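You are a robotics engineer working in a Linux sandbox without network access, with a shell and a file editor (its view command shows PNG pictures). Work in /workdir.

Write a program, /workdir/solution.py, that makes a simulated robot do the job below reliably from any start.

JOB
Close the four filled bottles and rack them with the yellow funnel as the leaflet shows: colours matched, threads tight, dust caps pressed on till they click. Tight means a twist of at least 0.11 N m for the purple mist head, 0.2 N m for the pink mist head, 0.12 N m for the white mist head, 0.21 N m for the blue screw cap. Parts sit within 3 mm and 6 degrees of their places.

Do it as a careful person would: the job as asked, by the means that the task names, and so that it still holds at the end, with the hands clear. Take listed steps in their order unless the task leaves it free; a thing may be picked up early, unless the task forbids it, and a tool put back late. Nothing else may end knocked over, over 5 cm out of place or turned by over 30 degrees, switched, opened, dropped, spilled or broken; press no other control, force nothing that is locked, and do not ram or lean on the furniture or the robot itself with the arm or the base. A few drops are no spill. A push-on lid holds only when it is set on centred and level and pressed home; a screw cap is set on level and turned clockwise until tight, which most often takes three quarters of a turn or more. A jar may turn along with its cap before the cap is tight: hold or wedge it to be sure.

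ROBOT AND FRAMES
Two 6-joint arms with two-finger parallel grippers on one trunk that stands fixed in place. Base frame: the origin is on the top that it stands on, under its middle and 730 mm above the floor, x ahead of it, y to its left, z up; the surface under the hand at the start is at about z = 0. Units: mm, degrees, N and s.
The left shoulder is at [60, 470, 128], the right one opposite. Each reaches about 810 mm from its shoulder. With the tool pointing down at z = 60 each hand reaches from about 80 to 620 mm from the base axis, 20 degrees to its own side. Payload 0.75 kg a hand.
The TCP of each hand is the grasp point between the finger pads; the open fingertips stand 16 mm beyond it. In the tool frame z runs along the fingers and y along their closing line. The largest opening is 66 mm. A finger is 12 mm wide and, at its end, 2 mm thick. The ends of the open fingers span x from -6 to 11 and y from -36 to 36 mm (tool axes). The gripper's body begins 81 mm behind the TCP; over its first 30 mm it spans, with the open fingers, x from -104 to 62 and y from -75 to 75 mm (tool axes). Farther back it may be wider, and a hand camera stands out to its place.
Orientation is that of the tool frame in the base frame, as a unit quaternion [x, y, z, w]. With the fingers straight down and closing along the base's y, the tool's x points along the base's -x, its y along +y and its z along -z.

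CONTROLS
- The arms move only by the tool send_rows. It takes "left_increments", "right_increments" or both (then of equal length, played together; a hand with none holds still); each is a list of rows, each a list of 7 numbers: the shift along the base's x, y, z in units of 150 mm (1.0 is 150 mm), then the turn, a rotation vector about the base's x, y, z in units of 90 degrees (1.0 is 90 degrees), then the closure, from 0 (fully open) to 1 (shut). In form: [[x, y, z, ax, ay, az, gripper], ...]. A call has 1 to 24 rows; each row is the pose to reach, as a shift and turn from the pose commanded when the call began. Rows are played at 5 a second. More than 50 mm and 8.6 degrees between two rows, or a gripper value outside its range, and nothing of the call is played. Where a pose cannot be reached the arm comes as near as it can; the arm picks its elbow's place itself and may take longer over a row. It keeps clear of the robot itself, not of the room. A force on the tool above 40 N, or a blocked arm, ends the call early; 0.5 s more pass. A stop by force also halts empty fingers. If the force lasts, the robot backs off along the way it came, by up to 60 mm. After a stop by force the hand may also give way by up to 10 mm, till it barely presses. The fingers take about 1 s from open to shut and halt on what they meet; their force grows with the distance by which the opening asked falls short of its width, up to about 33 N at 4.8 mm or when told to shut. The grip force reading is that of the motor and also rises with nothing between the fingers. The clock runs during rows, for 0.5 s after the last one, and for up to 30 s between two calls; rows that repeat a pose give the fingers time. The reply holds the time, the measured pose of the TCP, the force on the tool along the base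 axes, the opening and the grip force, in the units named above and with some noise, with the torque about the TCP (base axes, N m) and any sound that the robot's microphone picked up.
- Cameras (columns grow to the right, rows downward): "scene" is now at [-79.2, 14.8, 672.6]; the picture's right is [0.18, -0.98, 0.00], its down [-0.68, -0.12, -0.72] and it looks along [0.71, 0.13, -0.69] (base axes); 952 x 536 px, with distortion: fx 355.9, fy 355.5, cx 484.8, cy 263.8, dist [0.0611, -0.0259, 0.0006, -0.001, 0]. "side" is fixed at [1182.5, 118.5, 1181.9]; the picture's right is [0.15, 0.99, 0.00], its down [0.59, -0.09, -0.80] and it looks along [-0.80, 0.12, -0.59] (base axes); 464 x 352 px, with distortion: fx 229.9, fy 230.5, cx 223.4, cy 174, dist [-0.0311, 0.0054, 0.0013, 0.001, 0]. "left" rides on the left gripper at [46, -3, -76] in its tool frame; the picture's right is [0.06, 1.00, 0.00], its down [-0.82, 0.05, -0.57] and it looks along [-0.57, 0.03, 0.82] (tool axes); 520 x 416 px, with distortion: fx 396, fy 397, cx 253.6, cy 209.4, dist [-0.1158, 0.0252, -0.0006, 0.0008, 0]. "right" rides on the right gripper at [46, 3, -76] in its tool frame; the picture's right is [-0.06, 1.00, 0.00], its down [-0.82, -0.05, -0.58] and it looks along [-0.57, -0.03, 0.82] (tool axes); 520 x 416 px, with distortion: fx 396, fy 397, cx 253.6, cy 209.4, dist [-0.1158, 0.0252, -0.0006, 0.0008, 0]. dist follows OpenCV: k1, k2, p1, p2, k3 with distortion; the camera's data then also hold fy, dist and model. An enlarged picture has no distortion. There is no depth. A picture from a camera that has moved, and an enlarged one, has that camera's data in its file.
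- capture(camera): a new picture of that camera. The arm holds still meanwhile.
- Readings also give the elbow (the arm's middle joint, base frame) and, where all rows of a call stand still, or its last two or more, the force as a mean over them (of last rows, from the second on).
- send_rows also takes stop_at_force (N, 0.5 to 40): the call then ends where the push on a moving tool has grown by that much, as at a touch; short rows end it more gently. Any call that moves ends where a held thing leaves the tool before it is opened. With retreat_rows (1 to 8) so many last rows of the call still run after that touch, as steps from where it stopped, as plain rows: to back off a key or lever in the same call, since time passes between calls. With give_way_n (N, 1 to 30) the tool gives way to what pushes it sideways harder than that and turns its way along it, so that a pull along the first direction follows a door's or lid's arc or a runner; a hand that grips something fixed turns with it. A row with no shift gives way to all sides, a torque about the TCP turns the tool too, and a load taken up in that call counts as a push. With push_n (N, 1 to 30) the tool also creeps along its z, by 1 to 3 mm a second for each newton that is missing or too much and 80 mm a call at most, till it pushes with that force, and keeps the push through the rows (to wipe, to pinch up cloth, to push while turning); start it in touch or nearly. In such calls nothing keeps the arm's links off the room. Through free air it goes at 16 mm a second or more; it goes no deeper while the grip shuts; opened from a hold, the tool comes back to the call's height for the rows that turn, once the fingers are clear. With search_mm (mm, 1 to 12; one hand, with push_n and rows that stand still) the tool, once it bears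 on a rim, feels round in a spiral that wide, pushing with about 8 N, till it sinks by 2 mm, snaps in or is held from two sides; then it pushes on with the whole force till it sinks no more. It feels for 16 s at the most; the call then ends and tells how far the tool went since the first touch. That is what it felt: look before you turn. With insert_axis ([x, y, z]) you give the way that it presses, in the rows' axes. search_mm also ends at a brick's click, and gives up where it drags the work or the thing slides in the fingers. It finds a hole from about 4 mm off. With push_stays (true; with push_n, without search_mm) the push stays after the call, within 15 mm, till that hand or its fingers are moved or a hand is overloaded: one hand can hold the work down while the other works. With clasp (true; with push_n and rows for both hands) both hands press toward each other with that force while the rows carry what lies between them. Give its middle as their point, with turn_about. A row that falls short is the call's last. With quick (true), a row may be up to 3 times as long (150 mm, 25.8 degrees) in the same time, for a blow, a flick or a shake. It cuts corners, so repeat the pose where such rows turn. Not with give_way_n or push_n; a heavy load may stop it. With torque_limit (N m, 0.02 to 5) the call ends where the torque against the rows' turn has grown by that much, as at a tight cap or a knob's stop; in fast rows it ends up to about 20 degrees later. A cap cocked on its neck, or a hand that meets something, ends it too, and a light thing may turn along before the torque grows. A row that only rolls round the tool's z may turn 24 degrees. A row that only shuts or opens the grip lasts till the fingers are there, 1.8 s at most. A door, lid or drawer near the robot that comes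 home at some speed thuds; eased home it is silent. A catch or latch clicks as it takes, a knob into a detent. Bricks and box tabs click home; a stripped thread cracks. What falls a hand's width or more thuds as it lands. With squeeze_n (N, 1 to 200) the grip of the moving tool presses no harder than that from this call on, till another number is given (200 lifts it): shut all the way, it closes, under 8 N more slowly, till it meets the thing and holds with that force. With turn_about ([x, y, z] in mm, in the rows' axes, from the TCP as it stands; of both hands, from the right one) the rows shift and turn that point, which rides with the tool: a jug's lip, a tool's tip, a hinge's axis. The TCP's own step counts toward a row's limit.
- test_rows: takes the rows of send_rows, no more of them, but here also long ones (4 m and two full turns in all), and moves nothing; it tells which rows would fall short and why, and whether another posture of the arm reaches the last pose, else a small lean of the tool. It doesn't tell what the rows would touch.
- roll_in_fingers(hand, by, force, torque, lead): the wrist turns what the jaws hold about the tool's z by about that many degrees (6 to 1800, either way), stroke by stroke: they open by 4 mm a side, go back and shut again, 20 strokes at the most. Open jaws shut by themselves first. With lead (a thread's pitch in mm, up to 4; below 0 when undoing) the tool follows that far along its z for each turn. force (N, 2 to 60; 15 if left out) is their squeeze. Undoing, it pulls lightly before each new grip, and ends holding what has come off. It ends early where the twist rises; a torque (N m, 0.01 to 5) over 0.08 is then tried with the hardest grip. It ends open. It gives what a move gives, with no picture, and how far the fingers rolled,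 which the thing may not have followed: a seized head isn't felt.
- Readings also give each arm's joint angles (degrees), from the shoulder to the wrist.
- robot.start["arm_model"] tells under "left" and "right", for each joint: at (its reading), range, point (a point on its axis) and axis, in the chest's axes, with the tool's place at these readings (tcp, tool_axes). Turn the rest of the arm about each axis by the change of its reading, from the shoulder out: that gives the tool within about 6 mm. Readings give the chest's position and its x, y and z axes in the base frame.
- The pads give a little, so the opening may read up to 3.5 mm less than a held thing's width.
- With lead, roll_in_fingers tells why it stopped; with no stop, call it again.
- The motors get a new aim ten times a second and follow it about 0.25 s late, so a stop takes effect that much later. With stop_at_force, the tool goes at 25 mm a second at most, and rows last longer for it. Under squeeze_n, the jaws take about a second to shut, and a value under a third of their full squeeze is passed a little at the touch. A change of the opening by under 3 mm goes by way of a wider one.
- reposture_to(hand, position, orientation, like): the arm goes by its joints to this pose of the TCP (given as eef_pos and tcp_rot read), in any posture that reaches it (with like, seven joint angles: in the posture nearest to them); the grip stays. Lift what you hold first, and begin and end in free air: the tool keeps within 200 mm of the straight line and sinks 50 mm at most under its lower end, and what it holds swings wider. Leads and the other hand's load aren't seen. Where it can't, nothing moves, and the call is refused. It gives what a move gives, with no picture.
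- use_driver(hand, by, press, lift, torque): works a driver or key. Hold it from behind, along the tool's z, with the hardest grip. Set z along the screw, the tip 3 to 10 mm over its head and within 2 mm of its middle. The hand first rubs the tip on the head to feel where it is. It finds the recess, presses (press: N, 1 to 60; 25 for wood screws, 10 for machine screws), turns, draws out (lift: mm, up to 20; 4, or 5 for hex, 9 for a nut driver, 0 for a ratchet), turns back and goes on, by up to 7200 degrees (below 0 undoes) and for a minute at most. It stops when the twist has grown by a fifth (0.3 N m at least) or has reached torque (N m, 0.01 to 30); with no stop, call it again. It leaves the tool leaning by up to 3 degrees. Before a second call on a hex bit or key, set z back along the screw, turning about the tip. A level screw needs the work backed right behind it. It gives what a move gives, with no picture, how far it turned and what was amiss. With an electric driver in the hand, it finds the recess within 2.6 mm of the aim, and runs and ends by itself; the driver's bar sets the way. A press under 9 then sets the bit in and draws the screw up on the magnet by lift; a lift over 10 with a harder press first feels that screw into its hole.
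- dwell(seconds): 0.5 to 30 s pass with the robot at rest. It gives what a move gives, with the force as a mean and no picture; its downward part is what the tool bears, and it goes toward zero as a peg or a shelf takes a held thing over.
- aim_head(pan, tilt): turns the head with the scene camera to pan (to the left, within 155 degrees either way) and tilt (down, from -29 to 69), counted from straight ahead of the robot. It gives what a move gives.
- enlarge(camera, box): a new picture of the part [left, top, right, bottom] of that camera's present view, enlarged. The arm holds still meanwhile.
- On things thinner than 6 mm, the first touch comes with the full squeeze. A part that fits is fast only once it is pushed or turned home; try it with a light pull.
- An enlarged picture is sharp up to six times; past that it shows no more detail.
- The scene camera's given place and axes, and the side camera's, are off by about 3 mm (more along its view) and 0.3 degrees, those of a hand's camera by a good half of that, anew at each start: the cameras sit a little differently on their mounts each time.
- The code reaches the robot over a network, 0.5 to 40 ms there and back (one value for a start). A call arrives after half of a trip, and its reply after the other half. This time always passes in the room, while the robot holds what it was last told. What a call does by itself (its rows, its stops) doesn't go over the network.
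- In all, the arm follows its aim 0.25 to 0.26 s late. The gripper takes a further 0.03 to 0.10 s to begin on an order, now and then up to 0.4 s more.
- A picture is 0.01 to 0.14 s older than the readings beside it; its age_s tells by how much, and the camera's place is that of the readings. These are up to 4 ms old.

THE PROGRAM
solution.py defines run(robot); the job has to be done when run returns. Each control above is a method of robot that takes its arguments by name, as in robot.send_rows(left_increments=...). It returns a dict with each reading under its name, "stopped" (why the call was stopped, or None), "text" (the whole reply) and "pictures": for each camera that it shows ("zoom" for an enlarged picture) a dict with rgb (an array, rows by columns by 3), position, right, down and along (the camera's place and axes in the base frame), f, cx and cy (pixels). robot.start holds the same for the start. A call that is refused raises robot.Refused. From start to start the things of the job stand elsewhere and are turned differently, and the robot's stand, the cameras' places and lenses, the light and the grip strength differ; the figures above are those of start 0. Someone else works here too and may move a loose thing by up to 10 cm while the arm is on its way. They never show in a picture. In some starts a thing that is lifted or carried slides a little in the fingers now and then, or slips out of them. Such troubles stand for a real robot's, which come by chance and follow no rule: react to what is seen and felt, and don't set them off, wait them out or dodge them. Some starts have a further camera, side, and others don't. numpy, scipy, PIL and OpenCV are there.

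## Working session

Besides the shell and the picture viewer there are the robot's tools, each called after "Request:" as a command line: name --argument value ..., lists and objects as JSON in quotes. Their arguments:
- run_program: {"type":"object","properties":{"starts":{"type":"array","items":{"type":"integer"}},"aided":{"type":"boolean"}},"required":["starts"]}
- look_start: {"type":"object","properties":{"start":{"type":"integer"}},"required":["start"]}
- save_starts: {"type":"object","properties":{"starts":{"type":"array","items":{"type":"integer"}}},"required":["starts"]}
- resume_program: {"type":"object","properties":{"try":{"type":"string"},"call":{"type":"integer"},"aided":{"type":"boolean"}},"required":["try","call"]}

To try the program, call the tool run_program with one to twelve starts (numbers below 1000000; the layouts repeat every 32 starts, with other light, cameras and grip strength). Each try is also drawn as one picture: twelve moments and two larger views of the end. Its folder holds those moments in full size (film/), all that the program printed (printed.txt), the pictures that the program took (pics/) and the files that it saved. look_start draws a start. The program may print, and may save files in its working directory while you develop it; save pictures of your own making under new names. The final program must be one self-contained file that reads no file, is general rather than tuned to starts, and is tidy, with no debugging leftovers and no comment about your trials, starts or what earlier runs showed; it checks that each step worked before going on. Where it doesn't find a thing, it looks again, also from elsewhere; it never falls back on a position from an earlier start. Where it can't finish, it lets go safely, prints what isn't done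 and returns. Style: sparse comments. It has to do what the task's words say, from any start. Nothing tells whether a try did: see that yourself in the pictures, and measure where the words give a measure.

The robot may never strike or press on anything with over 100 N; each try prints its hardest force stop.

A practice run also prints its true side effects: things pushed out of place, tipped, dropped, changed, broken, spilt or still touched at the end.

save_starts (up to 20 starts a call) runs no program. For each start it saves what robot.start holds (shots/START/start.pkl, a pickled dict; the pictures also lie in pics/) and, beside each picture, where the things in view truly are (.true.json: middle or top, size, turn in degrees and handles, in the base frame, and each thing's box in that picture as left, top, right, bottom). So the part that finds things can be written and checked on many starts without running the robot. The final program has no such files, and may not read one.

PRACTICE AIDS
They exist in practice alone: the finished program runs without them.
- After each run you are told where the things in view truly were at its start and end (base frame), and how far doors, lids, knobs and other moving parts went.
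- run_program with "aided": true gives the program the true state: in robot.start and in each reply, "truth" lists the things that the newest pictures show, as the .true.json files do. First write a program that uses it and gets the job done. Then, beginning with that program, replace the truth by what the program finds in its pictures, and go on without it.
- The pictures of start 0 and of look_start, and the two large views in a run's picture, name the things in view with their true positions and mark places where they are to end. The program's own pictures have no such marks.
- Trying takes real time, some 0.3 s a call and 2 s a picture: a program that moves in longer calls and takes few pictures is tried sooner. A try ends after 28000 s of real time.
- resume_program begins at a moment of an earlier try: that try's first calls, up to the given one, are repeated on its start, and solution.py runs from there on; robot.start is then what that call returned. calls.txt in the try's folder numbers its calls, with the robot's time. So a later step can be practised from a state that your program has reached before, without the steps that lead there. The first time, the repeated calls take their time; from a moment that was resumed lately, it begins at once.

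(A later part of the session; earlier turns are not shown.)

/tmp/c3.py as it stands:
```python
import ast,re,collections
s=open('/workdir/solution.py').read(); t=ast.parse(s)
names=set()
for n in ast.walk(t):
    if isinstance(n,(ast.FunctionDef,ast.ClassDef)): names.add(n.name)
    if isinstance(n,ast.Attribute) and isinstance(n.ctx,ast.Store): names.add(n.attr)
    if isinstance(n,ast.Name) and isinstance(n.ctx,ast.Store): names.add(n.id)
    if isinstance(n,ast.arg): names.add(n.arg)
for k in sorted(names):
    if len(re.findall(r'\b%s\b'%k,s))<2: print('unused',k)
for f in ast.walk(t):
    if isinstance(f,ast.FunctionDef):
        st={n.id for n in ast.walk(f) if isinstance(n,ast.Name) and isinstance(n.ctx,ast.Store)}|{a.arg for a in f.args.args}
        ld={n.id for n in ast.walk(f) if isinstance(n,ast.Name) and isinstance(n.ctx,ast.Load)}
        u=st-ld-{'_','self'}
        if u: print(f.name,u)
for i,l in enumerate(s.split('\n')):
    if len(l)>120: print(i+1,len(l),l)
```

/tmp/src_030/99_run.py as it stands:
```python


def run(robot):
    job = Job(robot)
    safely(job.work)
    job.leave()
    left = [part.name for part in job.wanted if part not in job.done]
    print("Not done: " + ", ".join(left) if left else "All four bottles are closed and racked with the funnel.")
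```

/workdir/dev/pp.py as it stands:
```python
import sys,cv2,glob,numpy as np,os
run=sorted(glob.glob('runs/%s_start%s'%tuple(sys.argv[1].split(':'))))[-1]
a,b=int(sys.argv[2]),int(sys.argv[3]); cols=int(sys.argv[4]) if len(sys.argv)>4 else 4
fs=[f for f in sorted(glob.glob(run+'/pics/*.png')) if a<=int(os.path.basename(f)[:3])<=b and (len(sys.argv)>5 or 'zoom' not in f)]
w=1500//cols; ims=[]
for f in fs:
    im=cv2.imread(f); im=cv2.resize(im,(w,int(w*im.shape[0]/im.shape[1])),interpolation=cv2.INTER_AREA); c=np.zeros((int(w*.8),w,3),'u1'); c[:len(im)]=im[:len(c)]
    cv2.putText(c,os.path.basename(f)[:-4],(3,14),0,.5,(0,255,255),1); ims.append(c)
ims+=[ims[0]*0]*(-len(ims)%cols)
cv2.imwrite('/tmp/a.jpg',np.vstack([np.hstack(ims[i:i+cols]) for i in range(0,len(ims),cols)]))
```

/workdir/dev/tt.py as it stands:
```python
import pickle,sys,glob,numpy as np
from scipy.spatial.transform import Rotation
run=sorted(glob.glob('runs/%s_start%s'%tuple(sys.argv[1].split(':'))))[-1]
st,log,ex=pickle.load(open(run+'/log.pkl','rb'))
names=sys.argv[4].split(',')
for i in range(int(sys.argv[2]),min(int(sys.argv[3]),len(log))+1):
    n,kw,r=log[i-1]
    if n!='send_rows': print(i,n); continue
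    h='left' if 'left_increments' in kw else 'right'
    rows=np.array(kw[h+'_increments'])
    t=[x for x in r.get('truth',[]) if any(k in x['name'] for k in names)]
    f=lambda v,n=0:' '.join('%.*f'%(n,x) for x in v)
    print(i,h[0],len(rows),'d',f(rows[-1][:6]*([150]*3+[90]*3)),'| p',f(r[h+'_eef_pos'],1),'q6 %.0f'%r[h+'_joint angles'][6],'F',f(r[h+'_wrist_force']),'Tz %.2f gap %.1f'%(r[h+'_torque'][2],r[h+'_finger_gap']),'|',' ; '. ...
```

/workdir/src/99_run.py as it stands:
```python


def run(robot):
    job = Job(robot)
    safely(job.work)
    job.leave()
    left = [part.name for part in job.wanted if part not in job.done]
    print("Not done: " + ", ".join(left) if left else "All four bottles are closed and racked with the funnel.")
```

```bash
cd /workdir; cat runs/032_start286/out.txt | cut -c1-170; ./py dev/tt.py 032:286 1 20 "white m,white-b"; ./py dev/pp.py 032:286 0 999 4
```

```text
4|546   v1 weak landmark fit 32/57 0.10
5|546   v2 weak landmark fit 29/55 0.15
5|546 pose [207.6 -201.9 116.7] [60.5 -8.0 121.1 1.1 63.3 159.6] [1 0 2] t0 y-38
6|546   v3 weak landmark fit 41/49 0.03
6|546   fit v3 0.02*0.36 moved [-6.8 9.4 0.0] e[-8 9 -3] t0/0
6|546 peeled [207.6 -201.9 116.7] [60.5 -8.0 121.1 1.1 63.3 159.6] [1 0 2] t0 y-38
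6|546  SCREW white mist head w14
11|557   shut gap 20.0 F[-2 6 3]
13|561    roll -16 z 106.2 lean 1.5 Tz 0.06 F[-2 1 0] 
15|563    roll 4 z 102.0 lean 7.7 Tz -0.01 F[0 2 5] STOP
17|566   stroke 498 TIGHT [6 -14 0] t0 y140 [6 -14 2] t0 y172
18|566   fit v4 0.02*0.52 moved [-8.4 2.0 0.0] e[-14 16 -2] t0/0
21|570   fit v5 0.21*0.49 moved [-8.2 1.0 0.0] e[-14 15 -1] t0/0
24|575   fit v6 0.25*0.51 moved [-8.1 -1.2 0.0] e[-14 13 -1] t0/0
27|580   fit v7 0.20*0.47 moved [-8.2 -1.7 0.0] e[-14 12 -2] t0/0
31|588 end [5 -14 2] t0 y173
33|592 FINISHED w417
1 dwell
2 capture
3 capture
4 capture
5 capture
6 capture
7 r 15 d -0 -0 -0 -10 -28 323 | p 208.5 -201.0 117.7 q6 -165 F -0 1 0 Tz -0.01 gap 36.0 | whi 215 -218 55 t0 y139.0 ; whi 215 -218 73 t0 y-38.0 
8 r 3 d 4 -18 -9 -5 1 -1 | p 212.0 -217.2 111.2 q6 -164 F 0 2 -0 Tz 0.01 gap 36.2 | whi 216 -221 56 t5 y141.0 ; whi 217 -222 74 t5 y-36.0 
9 r 3 d 2 -1 -1 0 -0 1 | p 212.4 -217.7 110.3 q6 -165 F 0 4 1 Tz 0.03 gap 36.2 | whi 216 -221 57 t5 y141.0 ; whi 217 -222 74 t5 y-37.0 
10 r 3 d 2 -0 0 0 -0 0 | p 213.2 -218.1 110.4 q6 -166 F -2 4 -0 Tz 0.00 gap 36.5 | whi 216 -221 57 t6 y141.0 ; whi 217 -222 74 t6 y-37.0 
11 r 1 d 0 0 0 0 0 0 | p 210.9 -216.2 110.4 q6 -166 F -2 6 3 Tz 0.02 gap 20.0 | whi 219 -221 58 t8 y140.0 ; whi 221 -223 76 t8 y-23.0 
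12 r 3 d -4 -1 -6 -1 1 0 | p 209.7 -215.8 109.9 q6 -166 F -2 4 6 Tz -0.01 gap 19.6 | whi 218 -221 58 t7 y140.0 ; whi 220 -223 75 t7 y-23.0 
13 r 7 d -0 -0 -1 -2 -1 -152 | p 211.6 -217.8 106.2 q6 -16 F -2 1 0 Tz 0.06 gap 19.3 | whi 219 -236 57 t6 y142.0 ; whi 219 -237 74 t6 y-176.0 
14 r 3 d -1 8 -8 -7 -0 0 | p 210.3 -211.2 102.2 q6 -10 F -3 -3 11 Tz -0.02 gap 19.1 | whi 219 -233 56 t2 y143.0 ; whi 218 -234 72 t2 y-175.0 
15 r 21 d -0 -0 -1 -1 -21 -159 | p 209.9 -210.4 102.0 q6 4 F 0 2 5 Tz -0.01 gap 19.2 | whi 217 -233 56 t3 y139.0 ; whi 217 -233 72 t3 y171.0 STOP
16 r 6 d 5 -5 3 8 -1 0 | p 213.5 -215.9 105.7 q6 -1 F -0 -0 4 Tz -0.01 gap 19.1 | whi 219 -234 56 t4 y139.0 ; whi 219 -235 73 t4 y171.0 
17 r 1 d 0 0 0 0 0 0 | p 213.9 -215.8 105.6 q6 -1 F 1 1 2 Tz -0.02 gap 36.3 | whi 220 -232 55 t0 y140.0 ; whi 220 -232 72 t0 y172.0 
18 capture
19 r 4 d -1 -3 9 -3 -5 -5 | p 213.7 -219.2 112.0 q6 10 F -1 1 -0 Tz -0.06 gap 36.3 | whi 220 -232 55 t0 y140.0 ; whi 220 -232 72 t0 y172.0 
20 r 6 d 7 2 1 8 9 0 | p 218.6 -217.6 112.5 q6 -5 F -3 -4 -3 Tz -0.03 gap 36.3 | whi 220 -232 55 t0 y140.0 ; whi 220 -232 72 t0 y172.0 
```

View /tmp/a.jpg

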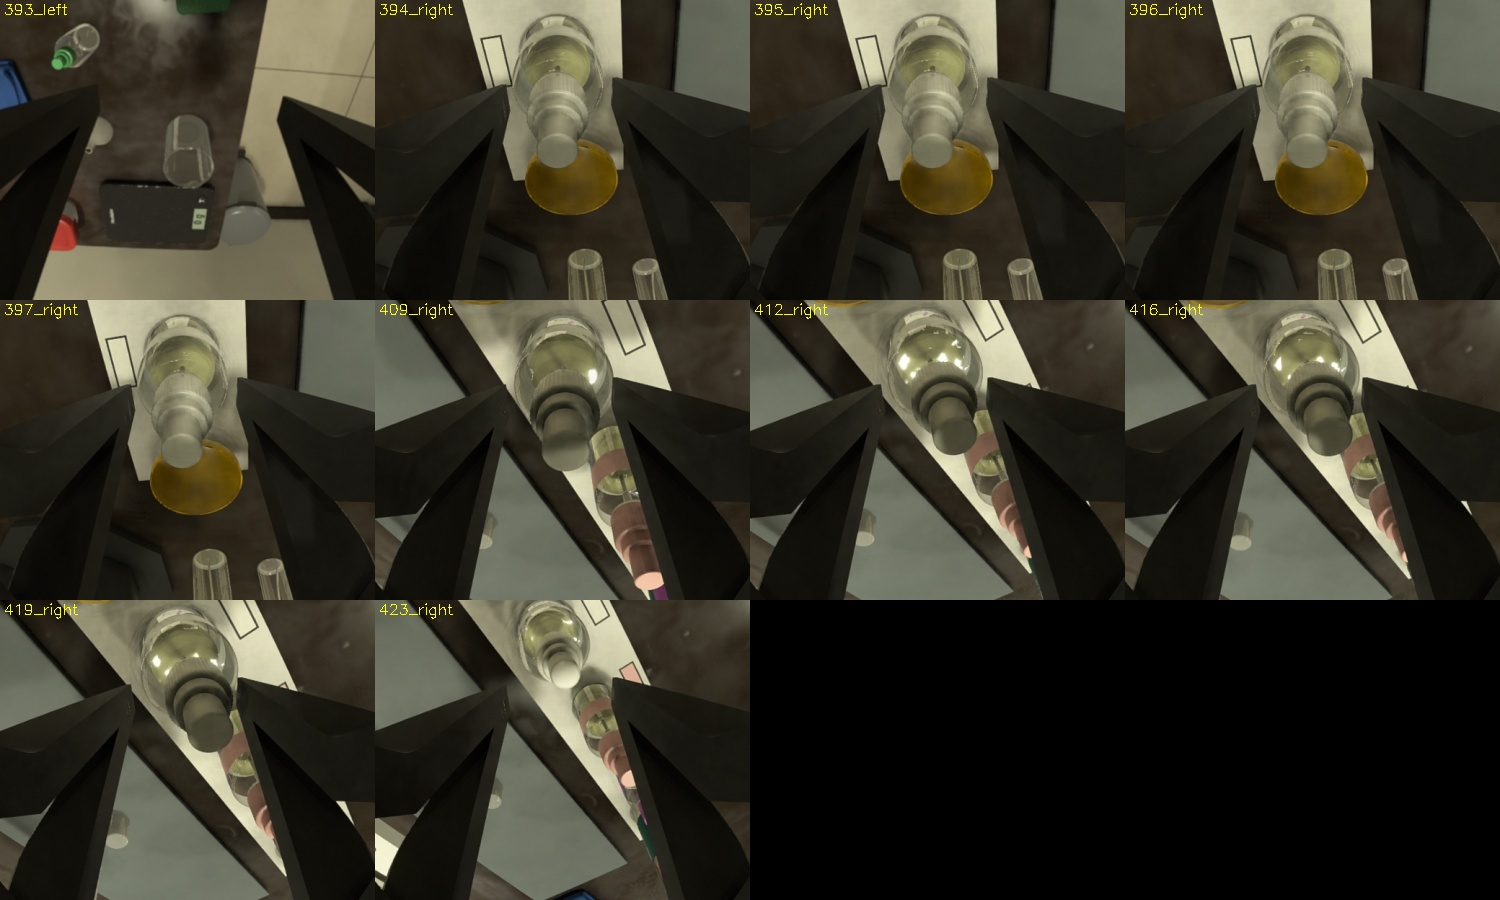

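```bash
cd /workdir && cat build.sh && ./build.sh && ./py /tmp/c3.py; wc solution.py; ls dev/versions; diff dev/versions/v1.py solution.py
```

```text
#!/bin/bash
cd /workdir
if [ $# = 0 ]; then cat src/[0-8]*.py src/99_run.py | grep -v '  # DEV$' > solution.py; else cat src/[0-8]*.py $@ > solution.py; fi
cat src/[0-8]*.py > dev/core.py; python3 -m py_compile solution.py
  2156  13764 106996 solution.py
v1.py
2027c2027,2028
<         """A fingertip can cling to a cap and draw it aside; tipping the open hand about that tip frees it."""
---
>         """A fingertip can cling to a cap and draw it aside; tipping the open hand about that tip frees it.
>         Near the end of its range, the wrist rolls back meanwhile."""
2029,2030c2030,2034
<         for angle in 12, 20, -15:
<             aside = (self.relocate(part, self.look(arm)).part.p - arm.pose()[0]) @ R[:, 1]
---
>         centred = p + R[:, 1] * ((part.middle() - p) @ R[:, 1])
>         rolls = turn(R[:, 2] * rad([0, 12, -12, 24, -24, 36, -36])[:, None])
>         for angle in 12, 20, -15, 25:
>             p = arm.pose()[0]
>             aside = (self.relocate(part, self.look(arm)).part.middle() - p) @ R[:, 1]
2034,2038c2038,2043
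<             T = turn(R[:, 0] * np.sign(aside) * rad(angle))
<             tipped = tip + T @ (p - tip), T @ R
<             if arm.joints_for(*tipped)[1] > 0:
<                 self.straight(arm, *tipped, 60, free=False)
<                 self.straight(arm, p, R, 60, free=False)
---
>             T = turn(R[:, 0] * np.sign(aside) * rad(angle)) @ rolls
>             q, room = arm.joints_for(tip + T @ (p - tip), T @ R)
>             usable = (room > rad(2)) & (np.abs(q - arm.q).max(1) < 1)
>             if usable.any():
>                 self.straight(arm, *arm.true(q[usable.argmax()]), 60, free=False)
>                 self.straight(arm, centred, R, 60, free=False)
2070a2076,2078
>             if part.shape in SINK and part.p is not None and self.seated(part):
>                 if norm(arm.pose()[0] - part.middle()) < 15:
>                     self.peel(arm, part)
```

```bash
cd /workdir && cp solution.py dev/versions/v2.py && cat src/60_job.py | head -420
```

```text
# ---------------------------------------------------------------- the job

STEPS = [[colour + "-banded bottle" for colour in COLOURS] + ["refill bottle"],
         ["yellow funnel"],
         [colour + " mist head" for colour in COLOURS],
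         ["blue screw cap"],
         [colour + " dust cap" for colour in COLOURS]]
CAPS = DUST_CAP, SCREW_CAP
# Degrees that the wrist rolls to either side and that a thread runs freely; its lead in mm a degree.
WRIST, FREE_RUN, LEAD = 165, {HEAD: 480, SCREW_CAP: 390}, 3 / 360


class Job(Handler):
    def free_places(self, part, count):
        """Free places on the mat, the roomiest first."""
        places = vec(*[self.board.point(x, y, 8) for x in (-45, -20, 10, 40) for y in range(-180, 181, 20)
                       if x < 0 or y > 70])
        others = [thing for thing in self.neighbours(part) if thing is not self.rack]
        free = clearance(places[:, None] + UP * vec(45, 90)[:, None], 0, others, 150, False) - part.shape.radius
        worth = np.where(free > 10, free - 0.1 * norm(places - part.p), -np.inf)
        return places[best_apart(worth, places, 60, count)]

    def standing_seats(self, part, count=6):
        if part.shape in HANGING:
            return [seat for seat in self.stand_holes(part) if part.shape.radius <
                    min(thing.distance(seat.p * (1, 1, 0) + UP * 125) for thing in self.neighbours(part))]
        return [Seat(p) for p in self.free_places(part, count)]

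    def lying_seats(self, part):
        tilt = min(part.shape.tilts, key=lambda tilt: abs(tilt - 90))
        for place, heading in itertools.product(self.free_places(part, 4), rad([90, 135, 45, 180, 225, 270, 0, 315])):
            axis = about(2, heading) @ about(1, rad(tilt)) @ UP
            yield Seat(self.resting(part.shape, place, axis), axis=axis)

    def first_plan(self, part, seats, then=lambda part: True):
        """The first of the seats that a hand can take the part to, and from which the next move can be made."""
        picks = list(self.picks(part))
        for seat in seats if picks else ():
            plan = self.plan(part, seat, picks)
            if plan and then(part.moved(seat.p, seat.axis)):
                return plan, seat
        return None

    def set_aside(self, part, plan, seat):
        self.pick(part, plan)
        self.put(plan.arm, lambda: seat)
        self.let_go(plan.arm)
        part.p, part.axis = seat.p, seat.axis
        part.ends_known = False
        self.withdraw(plan.arm, part)
        self.confirm(part, self.look(plan.arm))

    def stand_up(self, cap):
        """Stands a cap that lies or is upside down on its open end; tells whether that could be done."""
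        def upright(cap):
            return self.first_plan(cap, self.standing_seats(cap, 2))

        for _ in range(6):
            if not cap.ends_known and (cap.shape is SCREW_CAP or abs(cap.axis[2]) < 0.6):
                self.tell_ends(cap)
            if angle_between(cap.axis, UP) < 50:
                return True
            way = (self.first_plan(cap, self.standing_seats(cap))
                   or self.first_plan(cap, self.lying_seats(cap), upright))
            if way is None:
                return False
            self.set_aside(cap, *way)
        return False

    def bring(self, part):
        """Takes a part to its seat, if need be by way of another place; gives the hand, which still holds it."""
        def direct(part):
            return self.plan(part, self.seat(part))

        for _ in range(3):
            if part.shape in CAPS and not self.stand_up(part):
                break
            plan = direct(part)
            if plan:
                self.pick(part, plan)
                self.put(plan.arm, lambda: self.seat(part))
                return plan.arm
            way = self.first_plan(part, self.standing_seats(part), direct)
            if way is None and part.shape in HANGING:
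                way = self.first_plan(part, self.lying_seats(part), direct)
            if way is None:
                break
            self.set_aside(part, *way)
        part.margin /= 2
        raise Trouble("no hand has room to take the %s" % part.name)

    def install(self, part):
        """Brings a part to its seat, unless it is there, makes it fast and checks it."""
        self.heard = ""
        if not self.seated(part):
            part.turned, part.fast = 0.0, False
            arm = self.bring(part)
        elif part.shape in SINK and not part.fast:
            arm = self.come_over(self.nearer_arm(part.p), part)
        else:
            self.done.add(part)
            return
        if part.shape is DUST_CAP:
            self.press_home(arm)
        self.let_go(arm)
        part.p, part.axis = self.home(part), UP
        if part.shape in SINK:
            self.peel(arm, part)
        if part.name in TIGHT:
            arm = self.come_over(arm, part)
            self.screw(arm, part)
        self.withdraw(arm, part)
        part.fast |= part.shape is DUST_CAP and self.clicked()
        self.glance()
        self.confirm(part, self.look(arm))
        if not self.seated(part):
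            raise Lost("the %s is not on its seat" % part.name)
        if part.shape in SINK and not part.fast:
            raise Trouble("the %s is not fast" % part.name)
        self.done.add(part)
        self.align()

    def clicked(self):
        return max(self.heard.rfind("snap"), self.heard.rfind("click")) > self.heard.rfind("pop")

    def press_home(self, arm):
        if arm.held is None:
            self.fingers(arm, 0, squeeze_n=arm.hold.squeeze)
        for force in 8, 13, 18, 23, 28:
            self.bear(arm, -UP * force)
            if self.clicked():
                return

    def screwing_pose(self, arm, part, roll):
        """The tool's pose over a cap on its neck, with the last joint at this angle, and the room to its limits."""
        foot = self.seat(part).p - UP * min(part.turned * LEAD, SINK[part.shape])
        p, R = grasp_pose(foot, UP, HOLDS[part.shape][0], 0.0, 0.0)
        q = arm.joints_for(p, R)[0]
        q, room = arm.joints_for(p, about(2, q[5] - rad(roll)) @ R)
        return arm.true(q) + (room,)

    def come_over(self, arm, part):
        """Brings an open hand, pointing down, round a cap on its neck; gives that hand."""
        hold = HOLDS[part.shape][0]
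        p, R, room = self.screwing_pose(arm, part, 0)
        near = norm(arm.pose()[0] - p) < 20
        if not near or angle_between(arm.pose()[1][:, 2], -UP) > 4:
            if near:
                self.withdraw(arm, part)
            if room < rad(3):
                arm = self.other(arm)
            self.park(self.other(arm))
            arm.closure = 1 - opening(hold) / 66
            p, R, room = self.screwing_pose(arm, part, -WRIST)
            self.travel(arm, arm.joints_for(p + UP * BACK, R)[0])
            self.look(arm)
            self.glide(arm, *self.screwing_pose(arm, part, -WRIST)[:2], 60)
        arm.hold = hold
        return arm

    def stroke(self, arm, part, lean):
        """Turns a cap as far as the wrist goes or till it is tight, and tells whether it is. The bottle is
        kept from turning along by a press and, near the thread's end, by leaning it till it jams in its hole."""
        bottle, need = self.seat(part).host, TIGHT[part.name]

        def level():
            p, R = arm.pose()
            return np.r_[centre[:2], p[2]], swing(R[:, 2], -UP) @ R

        def turn_to(angle, step):
            return self.roll(arm, angle, step, (angle - np.degrees(arm.q[5])) * LEAD, torque_limit=need + 0.04)

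        self.roll(arm, -WRIST)
        centre = self.screwing_pose(arm, part, 0)[0]
        self.settle(arm, centre, level()[1], 1.2)
        if norm(arm.pose()[0] - centre) > 6:
            raise Trouble("the fingers did not get round the %s" % part.name)
        self.fingers(arm, 0, squeeze_n=200 if need > 0.15 else 24)
        if abs(arm.gap - arm.hold.width + 1) > 3:
            raise Lost("the fingers did not close on the %s" % part.name)
        self.bear(arm, -UP * 16)
        free = min(FREE_RUN[part.shape] - part.turned, 2 * WRIST)
        tight = free > 20 and turn_to(free - WRIST, 22)
        if not tight and arm.q[5] < rad(WRIST - 60):
            T = turn(self.rack.R[:, 0] * rad(lean if bottle.shape is REFILL else -lean))
            (p, R), pivot = level(), bottle.at(8)
            self.bear(arm, -UP * 15, arm.joints_for(pivot + T @ (p - pivot), T @ R)[0])
            while not tight and arm.q[5] < rad(WRIST - 20):
                tight = turn_to(min(np.degrees(arm.q[5]) + 160, WRIST), 8)
        part.turned += np.degrees(arm.q[5]) + WRIST
        if tight and part.turned < FREE_RUN[part.shape] / 2:
            self.roll(arm, -WRIST)
            part.turned, tight = 0, False
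        self.straight(arm, *level(), 60, free=False)
        self.let_go(arm)
        return tight

    def peel(self, arm, part):
        """A fingertip can cling to a cap and draw it aside; tipping the open hand about that tip frees it.
        Near the end of its range, the wrist rolls back meanwhile."""
        p, R = arm.pose()
        centred = p + R[:, 1] * ((part.middle() - p) @ R[:, 1])
        rolls = turn(R[:, 2] * rad([0, 12, -12, 24, -24, 36, -36])[:, None])
        for angle in 12, 20, -15, 25:
            p = arm.pose()[0]
            aside = (self.relocate(part, self.look(arm)).part.middle() - p) @ R[:, 1]
            if abs(aside) < 4:
                return
            tip = p + R @ (0, np.sign(aside) * arm.gap / 2, 14)
            T = turn(R[:, 0] * np.sign(aside) * rad(angle)) @ rolls
            q, room = arm.joints_for(tip + T @ (p - tip), T @ R)
            usable = (room > rad(2)) & (np.abs(q - arm.q).max(1) < 1)
            if usable.any():
                self.straight(arm, *arm.true(q[usable.argmax()]), 60, free=False)
                self.straight(arm, centred, R, 60, free=False)

    def screw(self, arm, part):
        for lean in 7, 7, 8, 8.5, 9, 9, 9:
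            part.fast = bool(self.stroke(arm, part, lean))
            self.peel(arm, part)
            if part.fast:
                return

    def set_down(self, arm):
        """Stands what a hand holds on a safe place, or else lays it on the mat as it is held."""
        part, (p, R) = arm.held, arm.pose()
        near = [seat for seat in self.berths(part) if norm((seat.p - part.p)[:2]) < 25]
        sunk = [seat.p[2] + seat.rise + 14 - part.p[2] for seat in near]
        self.straight(arm, p + UP * max(sunk + [1]), R, 60)
        for seat in self.standing_seats(part)[:2] + [arm.origin]:
            try:
                return self.put(arm, lambda: seat)
            except Trouble:
                if arm.held is None:
                    raise
        place = [*self.free_places(part, 1), arm.origin.p][0]
        skin = np.vstack([finger_points(arm.gap), part.shape.skin @ frame(arm.grip[1]).T + arm.grip[0]]) @ R.T
        p = place - UP * skin[:, 2].min()
        self.travel(arm, arm.joints_for(p + UP * 100, R)[0])
        self.lower(arm, p, R, [25, 12, 6, 1])

    def free_hands(self, part):
        for arm in self.arms:
            if arm.held:
                self.set_down(arm)
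            if arm.held or arm.hold and arm.gap < opening(arm.hold) - 3:
                self.let_go(arm)
            if part.shape in SINK and part.p is not None and self.seated(part):
                if norm(arm.pose()[0] - part.middle()) < 15:
                    self.peel(arm, part)
            if arm.hold and arm.pose()[0][2] < 200:
                self.withdraw(arm, part)

    def recover(self, part, trouble):
        """Frees the hands after a mishap, and finds the part again if it was lost.
        A dust cap that did not fit may be upside down; taken to be so, it is laid down and looked at."""
        lost, misfit, part.ends_known = isinstance(trouble, Lost), isinstance(trouble, Misfit), False
        for _ in range(3):
            print(trouble)
            try:
                self.free_hands(part)
                break
            except Trouble as another:
                trouble, lost = another, lost or isinstance(another, Lost)
        if any(arm.held for arm in self.arms):
            raise trouble
        if lost:
            self.find(part)
        elif misfit and part.shape is DUST_CAP:
            part.p, part.axis = part.at(part.shape.height), -part.axis

    def persist(self, action, parts):
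        """Does the action to all the parts; one that fails is taken up again after the others."""
        waiting, mishaps = list(parts), 0
        while waiting:
            part = waiting.pop(0)
            try:
                action(part)
            except Trouble as trouble:
                self.recover(part, trouble)
                waiting.append(part)
                mishaps += 1
                if mishaps > 4 + len(parts):
                    raise Trouble("the %s could not be put in place" % part.name)

    def inspect(self):
        """Looks at the rack from two sides, and takes up again what does not show in its place."""
        views = [view for y in (-70, 60)
                 for view in self.looks_at(self.rack.point(0, y, 70), 300, vec(-0.3, -0.25, 1), self.right)]
        for part in self.wanted:
            fit = self.refit(part, self.sights(part, views))
            if fit.seen > 0.5 and quality(fit) < 0.4:
                self.find(part)
                if not self.seated(part):
                    self.done.discard(part)

    def work(self):
        self.survey()
        for _ in range(2):
            for step in STEPS:
                for cap in self.wanted:
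                    if cap.shape in CAPS and cap not in self.done and angle_between(cap.axis, UP) > 50:
                        self.persist(self.stand_up, [cap])
                self.persist(self.install, [self.parts[name] for name in step if self.parts[name] not in self.done])
            self.inspect()
            if len(self.done) == len(self.wanted):
                break

    def leave(self):
        """Lets go of everything and takes the hands away."""
        for arm in self.arms:
            safely(self.free_hands, arm.held or self.wanted[0])
            safely(self.park, arm)


def safely(action, *arguments):
    try:
        action(*arguments)
    except Exception as error:
        print("Stopped: %s" % error)
```

```bash
cd /workdir && sed -n '421,900p' src/60_job.py; cat src/99_run.py
```

```text
def run(robot):
    job = Job(robot)
    safely(job.work)
    job.leave()
    left = [part.name for part in job.wanted if part not in job.done]
    print("Not done: " + ", ".join(left) if left else "All four bottles are closed and racked with the funnel.")
```

```bash
cd /workdir && cat dev/dry.py | head -80; cat src/10_arm.py
```

```text
from vv import *
class Dry(Job):
    def send(s,arm,commands,**o):
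        c=np.array(commands); P,R=arm.chain(np.vstack([arm.command,c]))[:2]
        step=norm(np.diff(P,axis=0)).max(); ang=np.degrees(norm(turn_of(R[1:]@flip(R[:-1])))).max()
        arm.command=c[-1]; arm.q=c[-1]+arm.give(c[-1])[1]
        if arm.held: s.carry_along(arm)
        print('  send',len(c),'step %.1f ang %.1f'%(step,ang),np.round(arm.pose()[0],1),arm.held and np.round(arm.held.at(arm.held.shape.stack[-1][1]*0+72*(arm.held.shape is HEAD)),1))
def get(run,i):
    B,v=load(run,i,Dry); a=v.arm; a.force=a.torque=np.zeros(3); a.sense_command(); B.carry_along(a); return B,v,a
if __name__=='__main__':
    import re
    L=open(rd('026:134')+'/out.txt').read()
    for n in 'white mist head','blue screw cap':
        i=[int(x) for x in re.findall(r'grip v(\d+)',L.split('PICK '+n)[1])][2]
        B,v,a=get('026:134',i); seat=B.seat(a.held); p,R=B.place_pose(a,seat,a.pose()[1]); print(n,a.name,seat.p)
        for w in 0,1: print(B.hook_on(a,seat,p,R,w))
    B,v,a=get('026:134',53); seat=B.seat(a.held); p,R=B.place_pose(a,seat,a.pose()[1])
    B.lower=lambda *k: 30; print(B.drop_in(a,24,p,R))
# ---------------------------------------------------------------- arms

JOINTS = [0, 1, 3, 4, 5, 6]
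# Expected size of each error: joint zeros, sag, camera place and turn, shoulder place and tilt, links.
ERROR_SIZE = np.r_[rad([2, 2, 2, 4, 3, 4]), rad([0.15, 0.3, 1, 1]), [1.5] * 3, rad([0.2] * 3),
                   8, 8, 1, rad([0.2, 0.2]), 0.5, 0.5]
STIFFNESS = vec(4, 5.8, 4.2, 2.5, 3, 0.25) / rad(1)


class Arm:
    """Kinematics of one arm, with the errors of its readings learnt from its camera."""

    def __init__(self, name, start):
        self.name = name
        model = start["arm_model"][name]
        point, axis = np.array(model["point"])[JOINTS], np.array(model["axis"])[JOINTS]
        at = rad(model["at"])[JOINTS]
        self.shoulder = point[1] + start["chest position"]
        self.upper = np.linalg.norm(point[2] - point[1])
        self.fore = np.linalg.norm(point[4] - point[2])
        self.hand = np.linalg.norm(model["tcp"] - point[4])
        self.crank = np.arccos((point[2] - point[1])[2] / self.upper)
        self.crank *= np.sign(np.cross(UP, point[2] - point[1]) @ axis[1])
        self.crank -= at[1]
        self.limits = rad(model["range"])[JOINTS]
        self.errors = np.zeros(len(ERROR_SIZE))
        self.doubt = np.diag(ERROR_SIZE ** 2)
        self.sightings = []
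        self.mounts = []
        self.closure = 0.0
        self.stickiness, self.heading = np.ones(6), np.zeros(6)
        self.read(start)
        self.sense_command()
        self.held = self.hold = self.grip = self.origin = None
        self.note_mount(start["pictures"][name])

    def read(self, reply):
        self.read_p = np.array(reply[self.name + "_eef_pos"], float)
        self.read_R = Rotation.from_quat(reply[self.name + "_tcp_rot"]).as_matrix()
        self.q = self.solve(self.read_p, self.read_R)[0]
        self.gap = reply[self.name + "_finger_gap"]
        self.force = vec(*reply[self.name + "_wrist_force"])
        self.torque = vec(*reply[self.name + "_torque"])

    def sense_command(self):
        """Reckons what the motors are aiming at from how hard they work."""
        self.command = self.q - self.give(self.q)[1] - self.strain(self.q, self.force, self.torque)

    def note_mount(self, picture):
        axes = np.array([picture["right"], picture["down"], picture["along"]]).T
        self.mounts.append((self.read_R.T @ (picture["position"] - self.read_p), self.read_R.T @ axes))
        self.mount_p = np.mean([m[0] for m in self.mounts], 0)
        self.mount_R = Rotation.from_matrix([m[1] for m in self.mounts]).mean().as_matrix()

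    def chain(self, q, longer=np.zeros(2)):
        """Tool place and axes, elbow, wrist and the six joint axes for ideal joints."""
        R0 = about(2, q[..., 0])
        upper = apply(R0 @ about(1, q[..., 1] + self.crank), UP) * (self.upper + longer[..., :1])
        R2 = R0 @ about(1, q[..., 1] + q[..., 2])
        elbow = self.shoulder + upper
        wrist = elbow + R2[..., 2] * (self.fore + longer[..., 1:])
        R3 = R2 @ about(2, q[..., 3])
        R = R3 @ about(1, q[..., 4]) @ about(2, q[..., 5])
        axes = np.stack([R0[..., 2], R0[..., 1], R0[..., 1], R2[..., 2], R3[..., 1], R[..., 2]], -2)
        return wrist + R[..., 2] * self.hand, R, elbow, wrist, axes

    def solve(self, p, R):
        """Ideal joints for a tool pose, and how far (radians) they stay inside their limits."""
        w = p - R[..., 2] * self.hand - self.shoulder
        reach = (np.sum(w * w, -1) - self.upper ** 2 - self.fore ** 2) / (2 * self.upper * self.fore)
        bend = np.arccos(np.clip(reach, -1, 1))
        q0 = np.arctan2(w[..., 1], w[..., 0])
        q1 = (np.arctan2(norm(w[..., :2]), w[..., 2]) - self.crank
              - np.arctan2(self.fore * np.sin(bend), self.upper + self.fore * np.cos(bend)))
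        q2 = bend + self.crank
        M = flip(about(2, q0) @ about(1, q1 + q2)) @ R
        q = np.stack([q0, q1, q2, np.arctan2(M[..., 1, 2], M[..., 0, 2]),
                      np.arccos(np.clip(M[..., 2, 2], -1, 1)), np.arctan2(M[..., 2, 1], -M[..., 2, 0])], -1)
        room = np.minimum(q - self.limits[:, 0], self.limits[:, 1] - q).min(-1)
        return q, np.minimum(np.minimum(room, q[..., 4] - rad(15)), bend - rad(14))

    def moments(self, q):
        """Rough gravity torques on shoulder, elbow, forearm roll and wrist."""
        p, R, elbow, wrist, axes = self.chain(q)
        weights = [(8, (self.shoulder + elbow) / 2), (8.5, (elbow + wrist) / 2), (8.5, p + apply(R, [0, 0, -100]))]
        out = []
        for j, pivot, first in (1, self.shoulder, 0), (2, elbow, 1), (3, wrist, 2), (4, wrist, 2):
            out.append(sum(w * np.sum(np.cross(UP, c - pivot) * axes[..., j, :], -1) for w, c in weights[first:]))
        return np.stack(out, -1) / 1000

    def give(self, q):
        """How far each joint sticks behind its command, and how far it droops."""
        load = np.insert(self.moments(q), [0, 4], 0, -1)
        stick = vec(0.18, 0.5, 0.42, 0.13, 0.21, 0.2) + vec(0, 0.09, 0, 0.1, 0, 0) * np.abs(load)
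        return rad(stick * self.stickiness), rad(vec(0, 0.155, 0.08, 0.45, 0.1, 0) * load)

    def strain(self, q, force, torque=np.zeros(3)):
        """How far the commands must lie beyond the joints for the tool to push like this."""
        p, _, elbow, wrist, axes = self.chain(q)
        pivots = np.stack(np.broadcast_arrays(self.shoulder, self.shoulder, elbow, wrist, wrist, wrist), -2)
        return np.sum(axes * (np.cross(p[..., None, :] - pivots, force) / 1000 + torque), -1) / STIFFNESS

    def true(self, q, errors=None):
        """Where the tool really is when the joints read q."""
        e = self.errors if errors is None else errors
        sag = np.insert(e[..., 6:10] * (self.moments(q) - [4.5, 3.5, 0, 0]), [0, 4], 0, -1)
        p, R = self.chain(q + e[..., :6] + sag, e[..., 21:23])[:2]
        lean = turn(np.insert(e[..., 19:21], 2, 0, -1))
        return self.shoulder + e[..., 16:19] + apply(lean, p - self.shoulder), lean @ R

    def camera(self, q, errors=None):
        e = self.errors if errors is None else errors
        p, R = self.true(q, e)
        return p + apply(R, self.mount_p + e[..., 10:13]), R @ turn(e[..., 13:16]) @ self.mount_R

    def pose(self):
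        return self.true(self.q)

    def joints_for(self, p, R):
        """Readings at which the tool really is at this pose, and the room left to the limits."""
        aim_p, aim_R = p, R
        for _ in range(4):
            q, room = self.solve(aim_p, aim_R)
            got_p, got_R = self.true(q)
            aim_p, aim_R = self.chain(q)[:2]
            aim_p, aim_R = aim_p + p - got_p, R @ flip(got_R) @ aim_R
        q, room = self.solve(aim_p, aim_R)
        return q, np.where(norm(self.true(q)[0] - p) < 1, room, -1)

    def camera_slopes(self, q):
        steps = np.diag(ERROR_SIZE * 1e-2)[:, None]
        p, R = self.camera(q)
        dp, dR = self.camera(q, self.errors + steps)
        slopes = np.concatenate([dp - p, turn_of(dR @ flip(R))], -1) / (ERROR_SIZE * 1e-2)[:, None, None]
        return p, R, slopes.transpose(1, 2, 0)

    def camera_doubt(self):
        J = self.camera_slopes(self.q[None])[2][0]
        return J @ self.doubt @ J.T

    def learn(self, p, R, information):
        """Refits the errors with one more measured camera pose."""
        slop = np.diag([0.3 ** 2] * 3 + [rad(0.06) ** 2] * 3)
        weight = np.linalg.solve(np.eye(6) + information @ slop, information)
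        self.sightings.append((self.q, p, R, weight))
        q, seen_p, seen_R, weights = (np.array(v) for v in zip(*self.sightings))
        prior = np.diag(ERROR_SIZE ** -2.0)
        for step in range(5):
            p, R, J = self.camera_slopes(q)
            miss = np.concatenate([seen_p - p, turn_of(seen_R @ flip(R))], -1)
            misfit = np.einsum("ni,nij,nj->n", miss, weights, miss)
            if step < 2:
                misfit[-1] = 0
            JW = flip(J) @ (weights / (1 + misfit / 20)[:, None, None])
            self.doubt = np.linalg.inv((JW @ J).sum(0) + prior)
            self.errors = self.errors + self.doubt @ (apply(JW, miss).sum(0) - prior @ self.errors)
```

```bash
cd /workdir && cat src/30_bot.py
```

```text
# ---------------------------------------------------------------- moving

LEVERS = vec(450, 450, 330, 200, 200, 70)
LEANS = turn([unit(axis) * rad(by) for by in (2, 4, 7, 10, 14) for axis in itertools.product((0, -1, 1), repeat=3)])


def line(p0, R0, p1, R1, step=8.0):
    w = turn_of(R1 @ R0.T)
    k = np.linspace(0, 1, int(max(norm(p1 - p0) / step, norm(w) / rad(step / 3))) + 2)[1:, None]
    return p0 + (p1 - p0) * k, turn(w * k) @ R0


def joint_line(a, b, step=15.0):
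    return a + (b - a) * np.linspace(0, 1, int(norm((b - a) * LEVERS) / step) + 2)[1:, None]


class Mover:
    """The robot's controls in terms of true poses, and paths that keep clear of what is known."""

    def __init__(self, robot):
        self.robot = robot
        self.reply = robot.start
        self.left, self.right = self.arms = [Arm(name, robot.start) for name in ("left", "right")]
        self.rack, self.board, self.leaflet = make_rack(), make_board(), make_leaflet()
        self.fixtures = [self.rack, self.board]
        self.furniture = [post(0, 0, 55, 700)] + [post(*arm.shoulder[:2], r, h) for arm in self.arms
                                                  for r, h in ((110, 45), (62, 150))]
        self.wanted = [Part(name, shape) for name, shape in WANTED]
        self.parts = {part.name: part for part in self.wanted + [Part(name, shape) for name, shape in BYSTANDERS]}
        self.done = set()
        self.scene, self.casts = None, {}
        self.heard = ""
        self.random = np.random.default_rng(0)

    def call(self, control, **arguments):
        try:
            reply = getattr(self.robot, control)(**arguments)
        except self.robot.Refused as refusal:
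            raise Trouble("%s was refused: %s" % (control, refusal))
        self.reply = {**self.reply, **reply}
        for arm in self.arms:
            arm.read(self.reply)
            if arm.held:
                self.carry_along(arm)
        self.heard += reply["text"]
        return reply

    def carry_along(self, arm):
        p, R = arm.pose()
        arm.held.p, arm.held.axis = p + R @ arm.grip[0], R @ arm.grip[1]

    def other(self, arm):
        return self.left if arm is self.right else self.right

    def send(self, arm, commands, **options):
        """Plays joint commands as rows; gives the reason for a stop, if any."""
        for part in np.array_split(np.array(commands), -(-len(commands) // 24)):
            p0, R0 = arm.chain(arm.command)[:2]
            p, R = arm.chain(part)[:2]
            w = turn_of(R @ R0.T)
            for k in range(1, len(w)):
                other_way = w[k] - 2 * np.pi * unit(w[k])
                if norm(other_way - w[k - 1]) < norm(w[k] - w[k - 1]):
                    w[k] = other_way
            rows = np.c_[(p - p0) / 150, w / (np.pi / 2), np.full(len(p), arm.closure)]
            stopped = self.call("send_rows", **{arm.name + "_increments": rows.tolist()}, **options)["stopped"]
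            arm.command = part[-1]
            if stopped:
                arm.sense_command()
            if arm.held and (arm.gap < 4 or "left the tool" in str(stopped)):
                part, arm.held = arm.held, None
                raise Lost("the %s has slipped out of the fingers" % part.name)
            if stopped:
                return stopped
        return None

    def follow(self, arm, path, speed=200.0, rest=True, free=True, **options):
        """Moves along joint readings, leading each joint by its friction; at rest the lead is taken back."""
        path = np.vstack([arm.q, path])
        stick, droop = arm.give(path)
        lead, run = [np.clip((arm.command + droop[0] - arm.q) / stick[0], -0.99, 0.99)], np.zeros(6)
        for change in np.diff(path, axis=0):
            run = np.where(run * change < 0, change, run + change)
            lead.append(np.where(np.abs(run) * LEVERS > 0.3, np.sign(run), lead[-1]))
        commands = path + lead * stick - droop
        commands[0] = arm.command
        p, R = arm.chain(commands)[:2]
        cost = np.maximum(norm(np.diff(p, axis=0)) / min(speed / 5, 45),
                          norm(turn_of(R[1:] @ flip(R[:-1]))) / rad(min(2 + speed / 25, 8)))
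        along = np.r_[0, np.cumsum(cost + 1e-6)]
        count = int(np.ceil(along[-1]))
        marks = np.linspace(0, 1, count + 1)[1:] if count < 3 else np.arange(0.5, count + 1).clip(0, count) / count
        rows = list(np.array([np.interp(marks * along[-1], along, c) for c in commands.T]).T)
        if rest:
            rows += [rows[-1], rows[-1] - lead[-1] * stick[-1]]
        stopped = self.send(arm, rows, **options)
        if free and not stopped and (not rest or abs(arm.force[2]) < 5):
            moved = np.abs(lead[-1]) == 1
            short = (path[-1] - arm.q) * lead[-1]
            if rest and np.abs(path - path[0]).max() < rad(8):
                turned = moved & (lead[-1] * arm.heading < 0)
                arm.stickiness = np.clip(arm.stickiness + turned * (0.15 * short / stick[-1]).clip(-0.1, 0.1), 0.6, 1.6)
            arm.command = arm.command - moved * short * lead[-1]
            arm.heading = np.where(moved, lead[-1], arm.heading)
        return stopped

    def straight(self, arm, p, R, speed=120.0, **options):
        """Moves the tool along a line; where a joint would meet its limit, the tool leans as little as will do."""
        reached = arm.joints_for(np.tile(p, (len(LEANS), 1)), R @ LEANS)[1] > rad(0.1)
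        path, room = arm.joints_for(*line(*arm.pose(), p, R @ LEANS[reached.argmax()]))
        if room[-1] < 0 or np.abs(np.diff(np.vstack([arm.q, path]), axis=0)).max() > rad(25):
            raise Trouble("the %s hand cannot move straight there" % arm.name)
        return self.follow(arm, path, speed, **options)

    def glide(self, arm, p, R, speed=120.0, **options):
        """A straight move that should meet nothing."""
        stopped = self.straight(arm, p, R, speed, **options)
        if stopped:
            raise Trouble("the %s hand was stopped: %s" % (arm.name, stopped))

    def settle(self, arm, p, R, within=0.8, tries=4, beyond=np.zeros(3)):
        """Corrects the pose with the fewest joints, till the tool's point 'beyond' is within the tolerances."""
        weight = np.r_[np.min(within) / np.broadcast_to(within, 3), 50, 50, 50]
        for _ in range(tries):
            now_p, now_R = arm.pose()
            miss = np.r_[p - now_p + (R - now_R) @ beyond, turn_of(R @ now_R.T)] * weight
            if norm(miss[:3]) < np.min(within) and norm(miss[3:]) < 1:
                break
            near_p, near_R = arm.true(arm.q + np.diag(1 / LEVERS))
            J = (np.c_[near_p - now_p + (near_R - now_R) @ beyond, turn_of(near_R @ now_R.T)] * weight).T
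            used = vec(*itertools.product((0, 1), repeat=6))[1:]
            steps = apply(np.linalg.pinv(J * used[:, None], 1e-3), miss)
            cost = norm(steps @ J.T - miss) ** 2 + used @ vec(0.15, 0.3, 0.2, 0.1, 0.1, 0.02) + 0.01 * norm(steps) ** 2
            self.follow(arm, [arm.q + steps[cost.argmin()] / LEVERS])

    def bear(self, arm, push, q=None, rows=2):
        """Has the tool push with this force (none: relax) where it is, or at the readings q."""
        arm.sense_command()
        q = arm.q if q is None else q
        aim = q - arm.give(q)[1] + arm.strain(q, push)
        ramp = arm.command + (aim - arm.command) * np.linspace(0, 1, rows + 1)[1:, None]
        return self.send(arm, list(ramp) + [aim])

    def roll(self, arm, to, step=22.0, sink=0.0, **options):
        """Turns the last joint to an angle (degrees) while the tool sinks along its axis."""
        p, R = arm.chain(arm.q)[:2]
        change = arm.solve(p + R[:, 2] * sink, R)[0] - arm.q
        change[5] = rad(to) - arm.command[5]
        k = np.linspace(0, 1, int(abs(change[5]) / rad(step)) + 2)[1:, None]
        return self.send(arm, arm.command + change * k, **options)

    def fingers(self, arm, gap, **options):
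        arm.closure = float(np.clip(1 - gap / 66, 0, 1))
        self.send(arm, [arm.command], **options)

    def placed(self):
        return [part for part in self.parts.values() if part.p is not None]

    def obstacles(self, arm, skip=()):
        other = self.other(arm)
        known = self.fixtures + [self.leaflet] + self.furniture + self.placed()
        known.append(Balls(*arm_balls(other, other.q, other.gap)))
        return [thing for thing in known if thing not in skip and thing is not arm.held]

    def hand_room(self, arm, q, gap, obstacles):
        X, radii = arm_balls(arm, q, gap)
        return np.minimum(clearance(X, radii, obstacles), arm_room(X))

    def load_room(self, arm, q, obstacles):
        p, R = arm.true(q)
        skin = arm.held.shape.skin @ frame(arm.grip[1]).T + arm.grip[0]
        return clearance(p[..., None, :] + skin @ flip(R), 0, obstacles)

    def route(self, arm, goal):
        """A clear way through joint space, on which a held bottle stays upright."""
        obstacles = self.obstacles(arm)
        gap = max(arm.gap, 66 * (1 - arm.closure))
        ends = np.array([arm.q, goal])
        end_p, end_R = arm.true(ends)

        def room(q):
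            free = self.hand_room(arm, q, gap, obstacles)
            if arm.held is None:
                return free
            tilt, allowed = (angle_between(apply(R, arm.grip[1]), UP) for R in (arm.true(q)[1], end_R))
            spills = (not arm.held.shape.opaque) & (tilt > max(15, allowed.max() + 2))
            return np.where(spills, -9, np.minimum(free, self.load_room(arm, q, obstacles)))

        end_room = room(ends)
        for want, count in (20, 120), (12, 400), (6, 800):
            nodes = self.waypoints(arm, ends, count)
            nodes = np.vstack([ends, nodes[room(nodes) > want][:20 + count // 6]])
            spans = (nodes - nodes[:, None]) * LEVERS
            cost = norm(spans) + 80
            clear = np.eye(len(nodes), dtype=bool)
            for _ in range(count // 3):
                length, after = dijkstra(cost, indices=1, return_predecessors=True)
                if length[0] > 1e5:
                    break
                way = [0]
                while way[-1] != 1:
                    way.append(after[way[-1]])
                for a, b in zip(way, way[1:]):
                    if not clear[a, b]:
                        q = joint_line(nodes[a], nodes[b], want + 4)
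                        needed = end_room - 1 + 0.12 * norm(arm.true(q)[0][:, None] - end_p)
                        spare = room(q) - np.minimum(needed.min(1), want)
                        clear[a, b] = spare.min() >= 0
                        if not clear[a, b]:
                            to_bad = ((q[spare.argmin()] - nodes) * LEVERS)[:, None]
                            k = (np.sum(to_bad * spans, -1) / (norm(spans) ** 2 + 1e-9)).clip(0, 1)
                            cost[(norm(to_bad - spans * k[..., None]) < min(1 - 2 * spare.min(), 50)) & ~clear] = 1e6
                            break
                else:
                    return nodes[way]
        raise Trouble("no clear way for the %s hand" % arm.name)

    def waypoints(self, arm, ends, count):
        """Joints for poses above both ends, and for random ones between them."""
        k = np.r_[np.arange(24)[:, None] % 2, self.random.uniform(-0.2, 1.2, (count, 1)).clip(0, 1)]
        p, R = arm.true(ends[0] + (ends[1] - ends[0]) * k)
        spread = self.random.uniform(0.1, 1, k.shape) * (np.arange(len(k)) >= 24)[:, None]
        p = p + self.random.normal((0, 0, 90), (90, 90, 60), p.shape) * spread
        lifts = np.tile(np.repeat([35, 70, 105, 140, 190, 250], 2), 2)[:, None]
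        p[:24] += lifts * (UP + unit((arm.shoulder - p[:24]) * (1, 1, 0)) * np.repeat([0, 0.4], 12)[:, None])
        if arm.held is not None and not arm.held.shape.opaque:
            R[24:] = swing(apply(R[24:], arm.grip[1]), UP) @ R[24:]
        q, room = arm.joints_for(p, turn(self.random.normal(0, (0.15, 0.15, 0.5), p.shape) * spread) @ R)
        return q[room > 0]

    def travel(self, arm, goal, rest=True):
        way = self.route(arm, goal)
        for k in range(1, len(way)):
            stopped = self.follow(arm, joint_line(arm.q, way[k]), 220, rest and k == len(way) - 1)
            if stopped:
                raise Trouble("the %s hand was stopped on its way: %s" % (arm.name, stopped))

    def parking(self, arm):
        return arm.shoulder + vec(220, np.sign(arm.shoulder[1]) * 30, 200)

    def fold(self, arm):
        """Parks by the joints, which also works from a posture with the elbow stretched."""
        p = self.parking(arm)
        like = np.insert(np.degrees(arm.solve(p, DOWN)[0]), 2, 0)
        self.call("reposture_to", hand=arm.name, position=p.tolist(), orientation=[0, 1, 0, 0], like=like.tolist())
        arm.sense_command()

    def park(self, arm):
        p = self.parking(arm)
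        if norm(arm.pose()[0] - p) > 40:
            self.travel(arm, arm.joints_for(p, DOWN)[0], rest=False)
```

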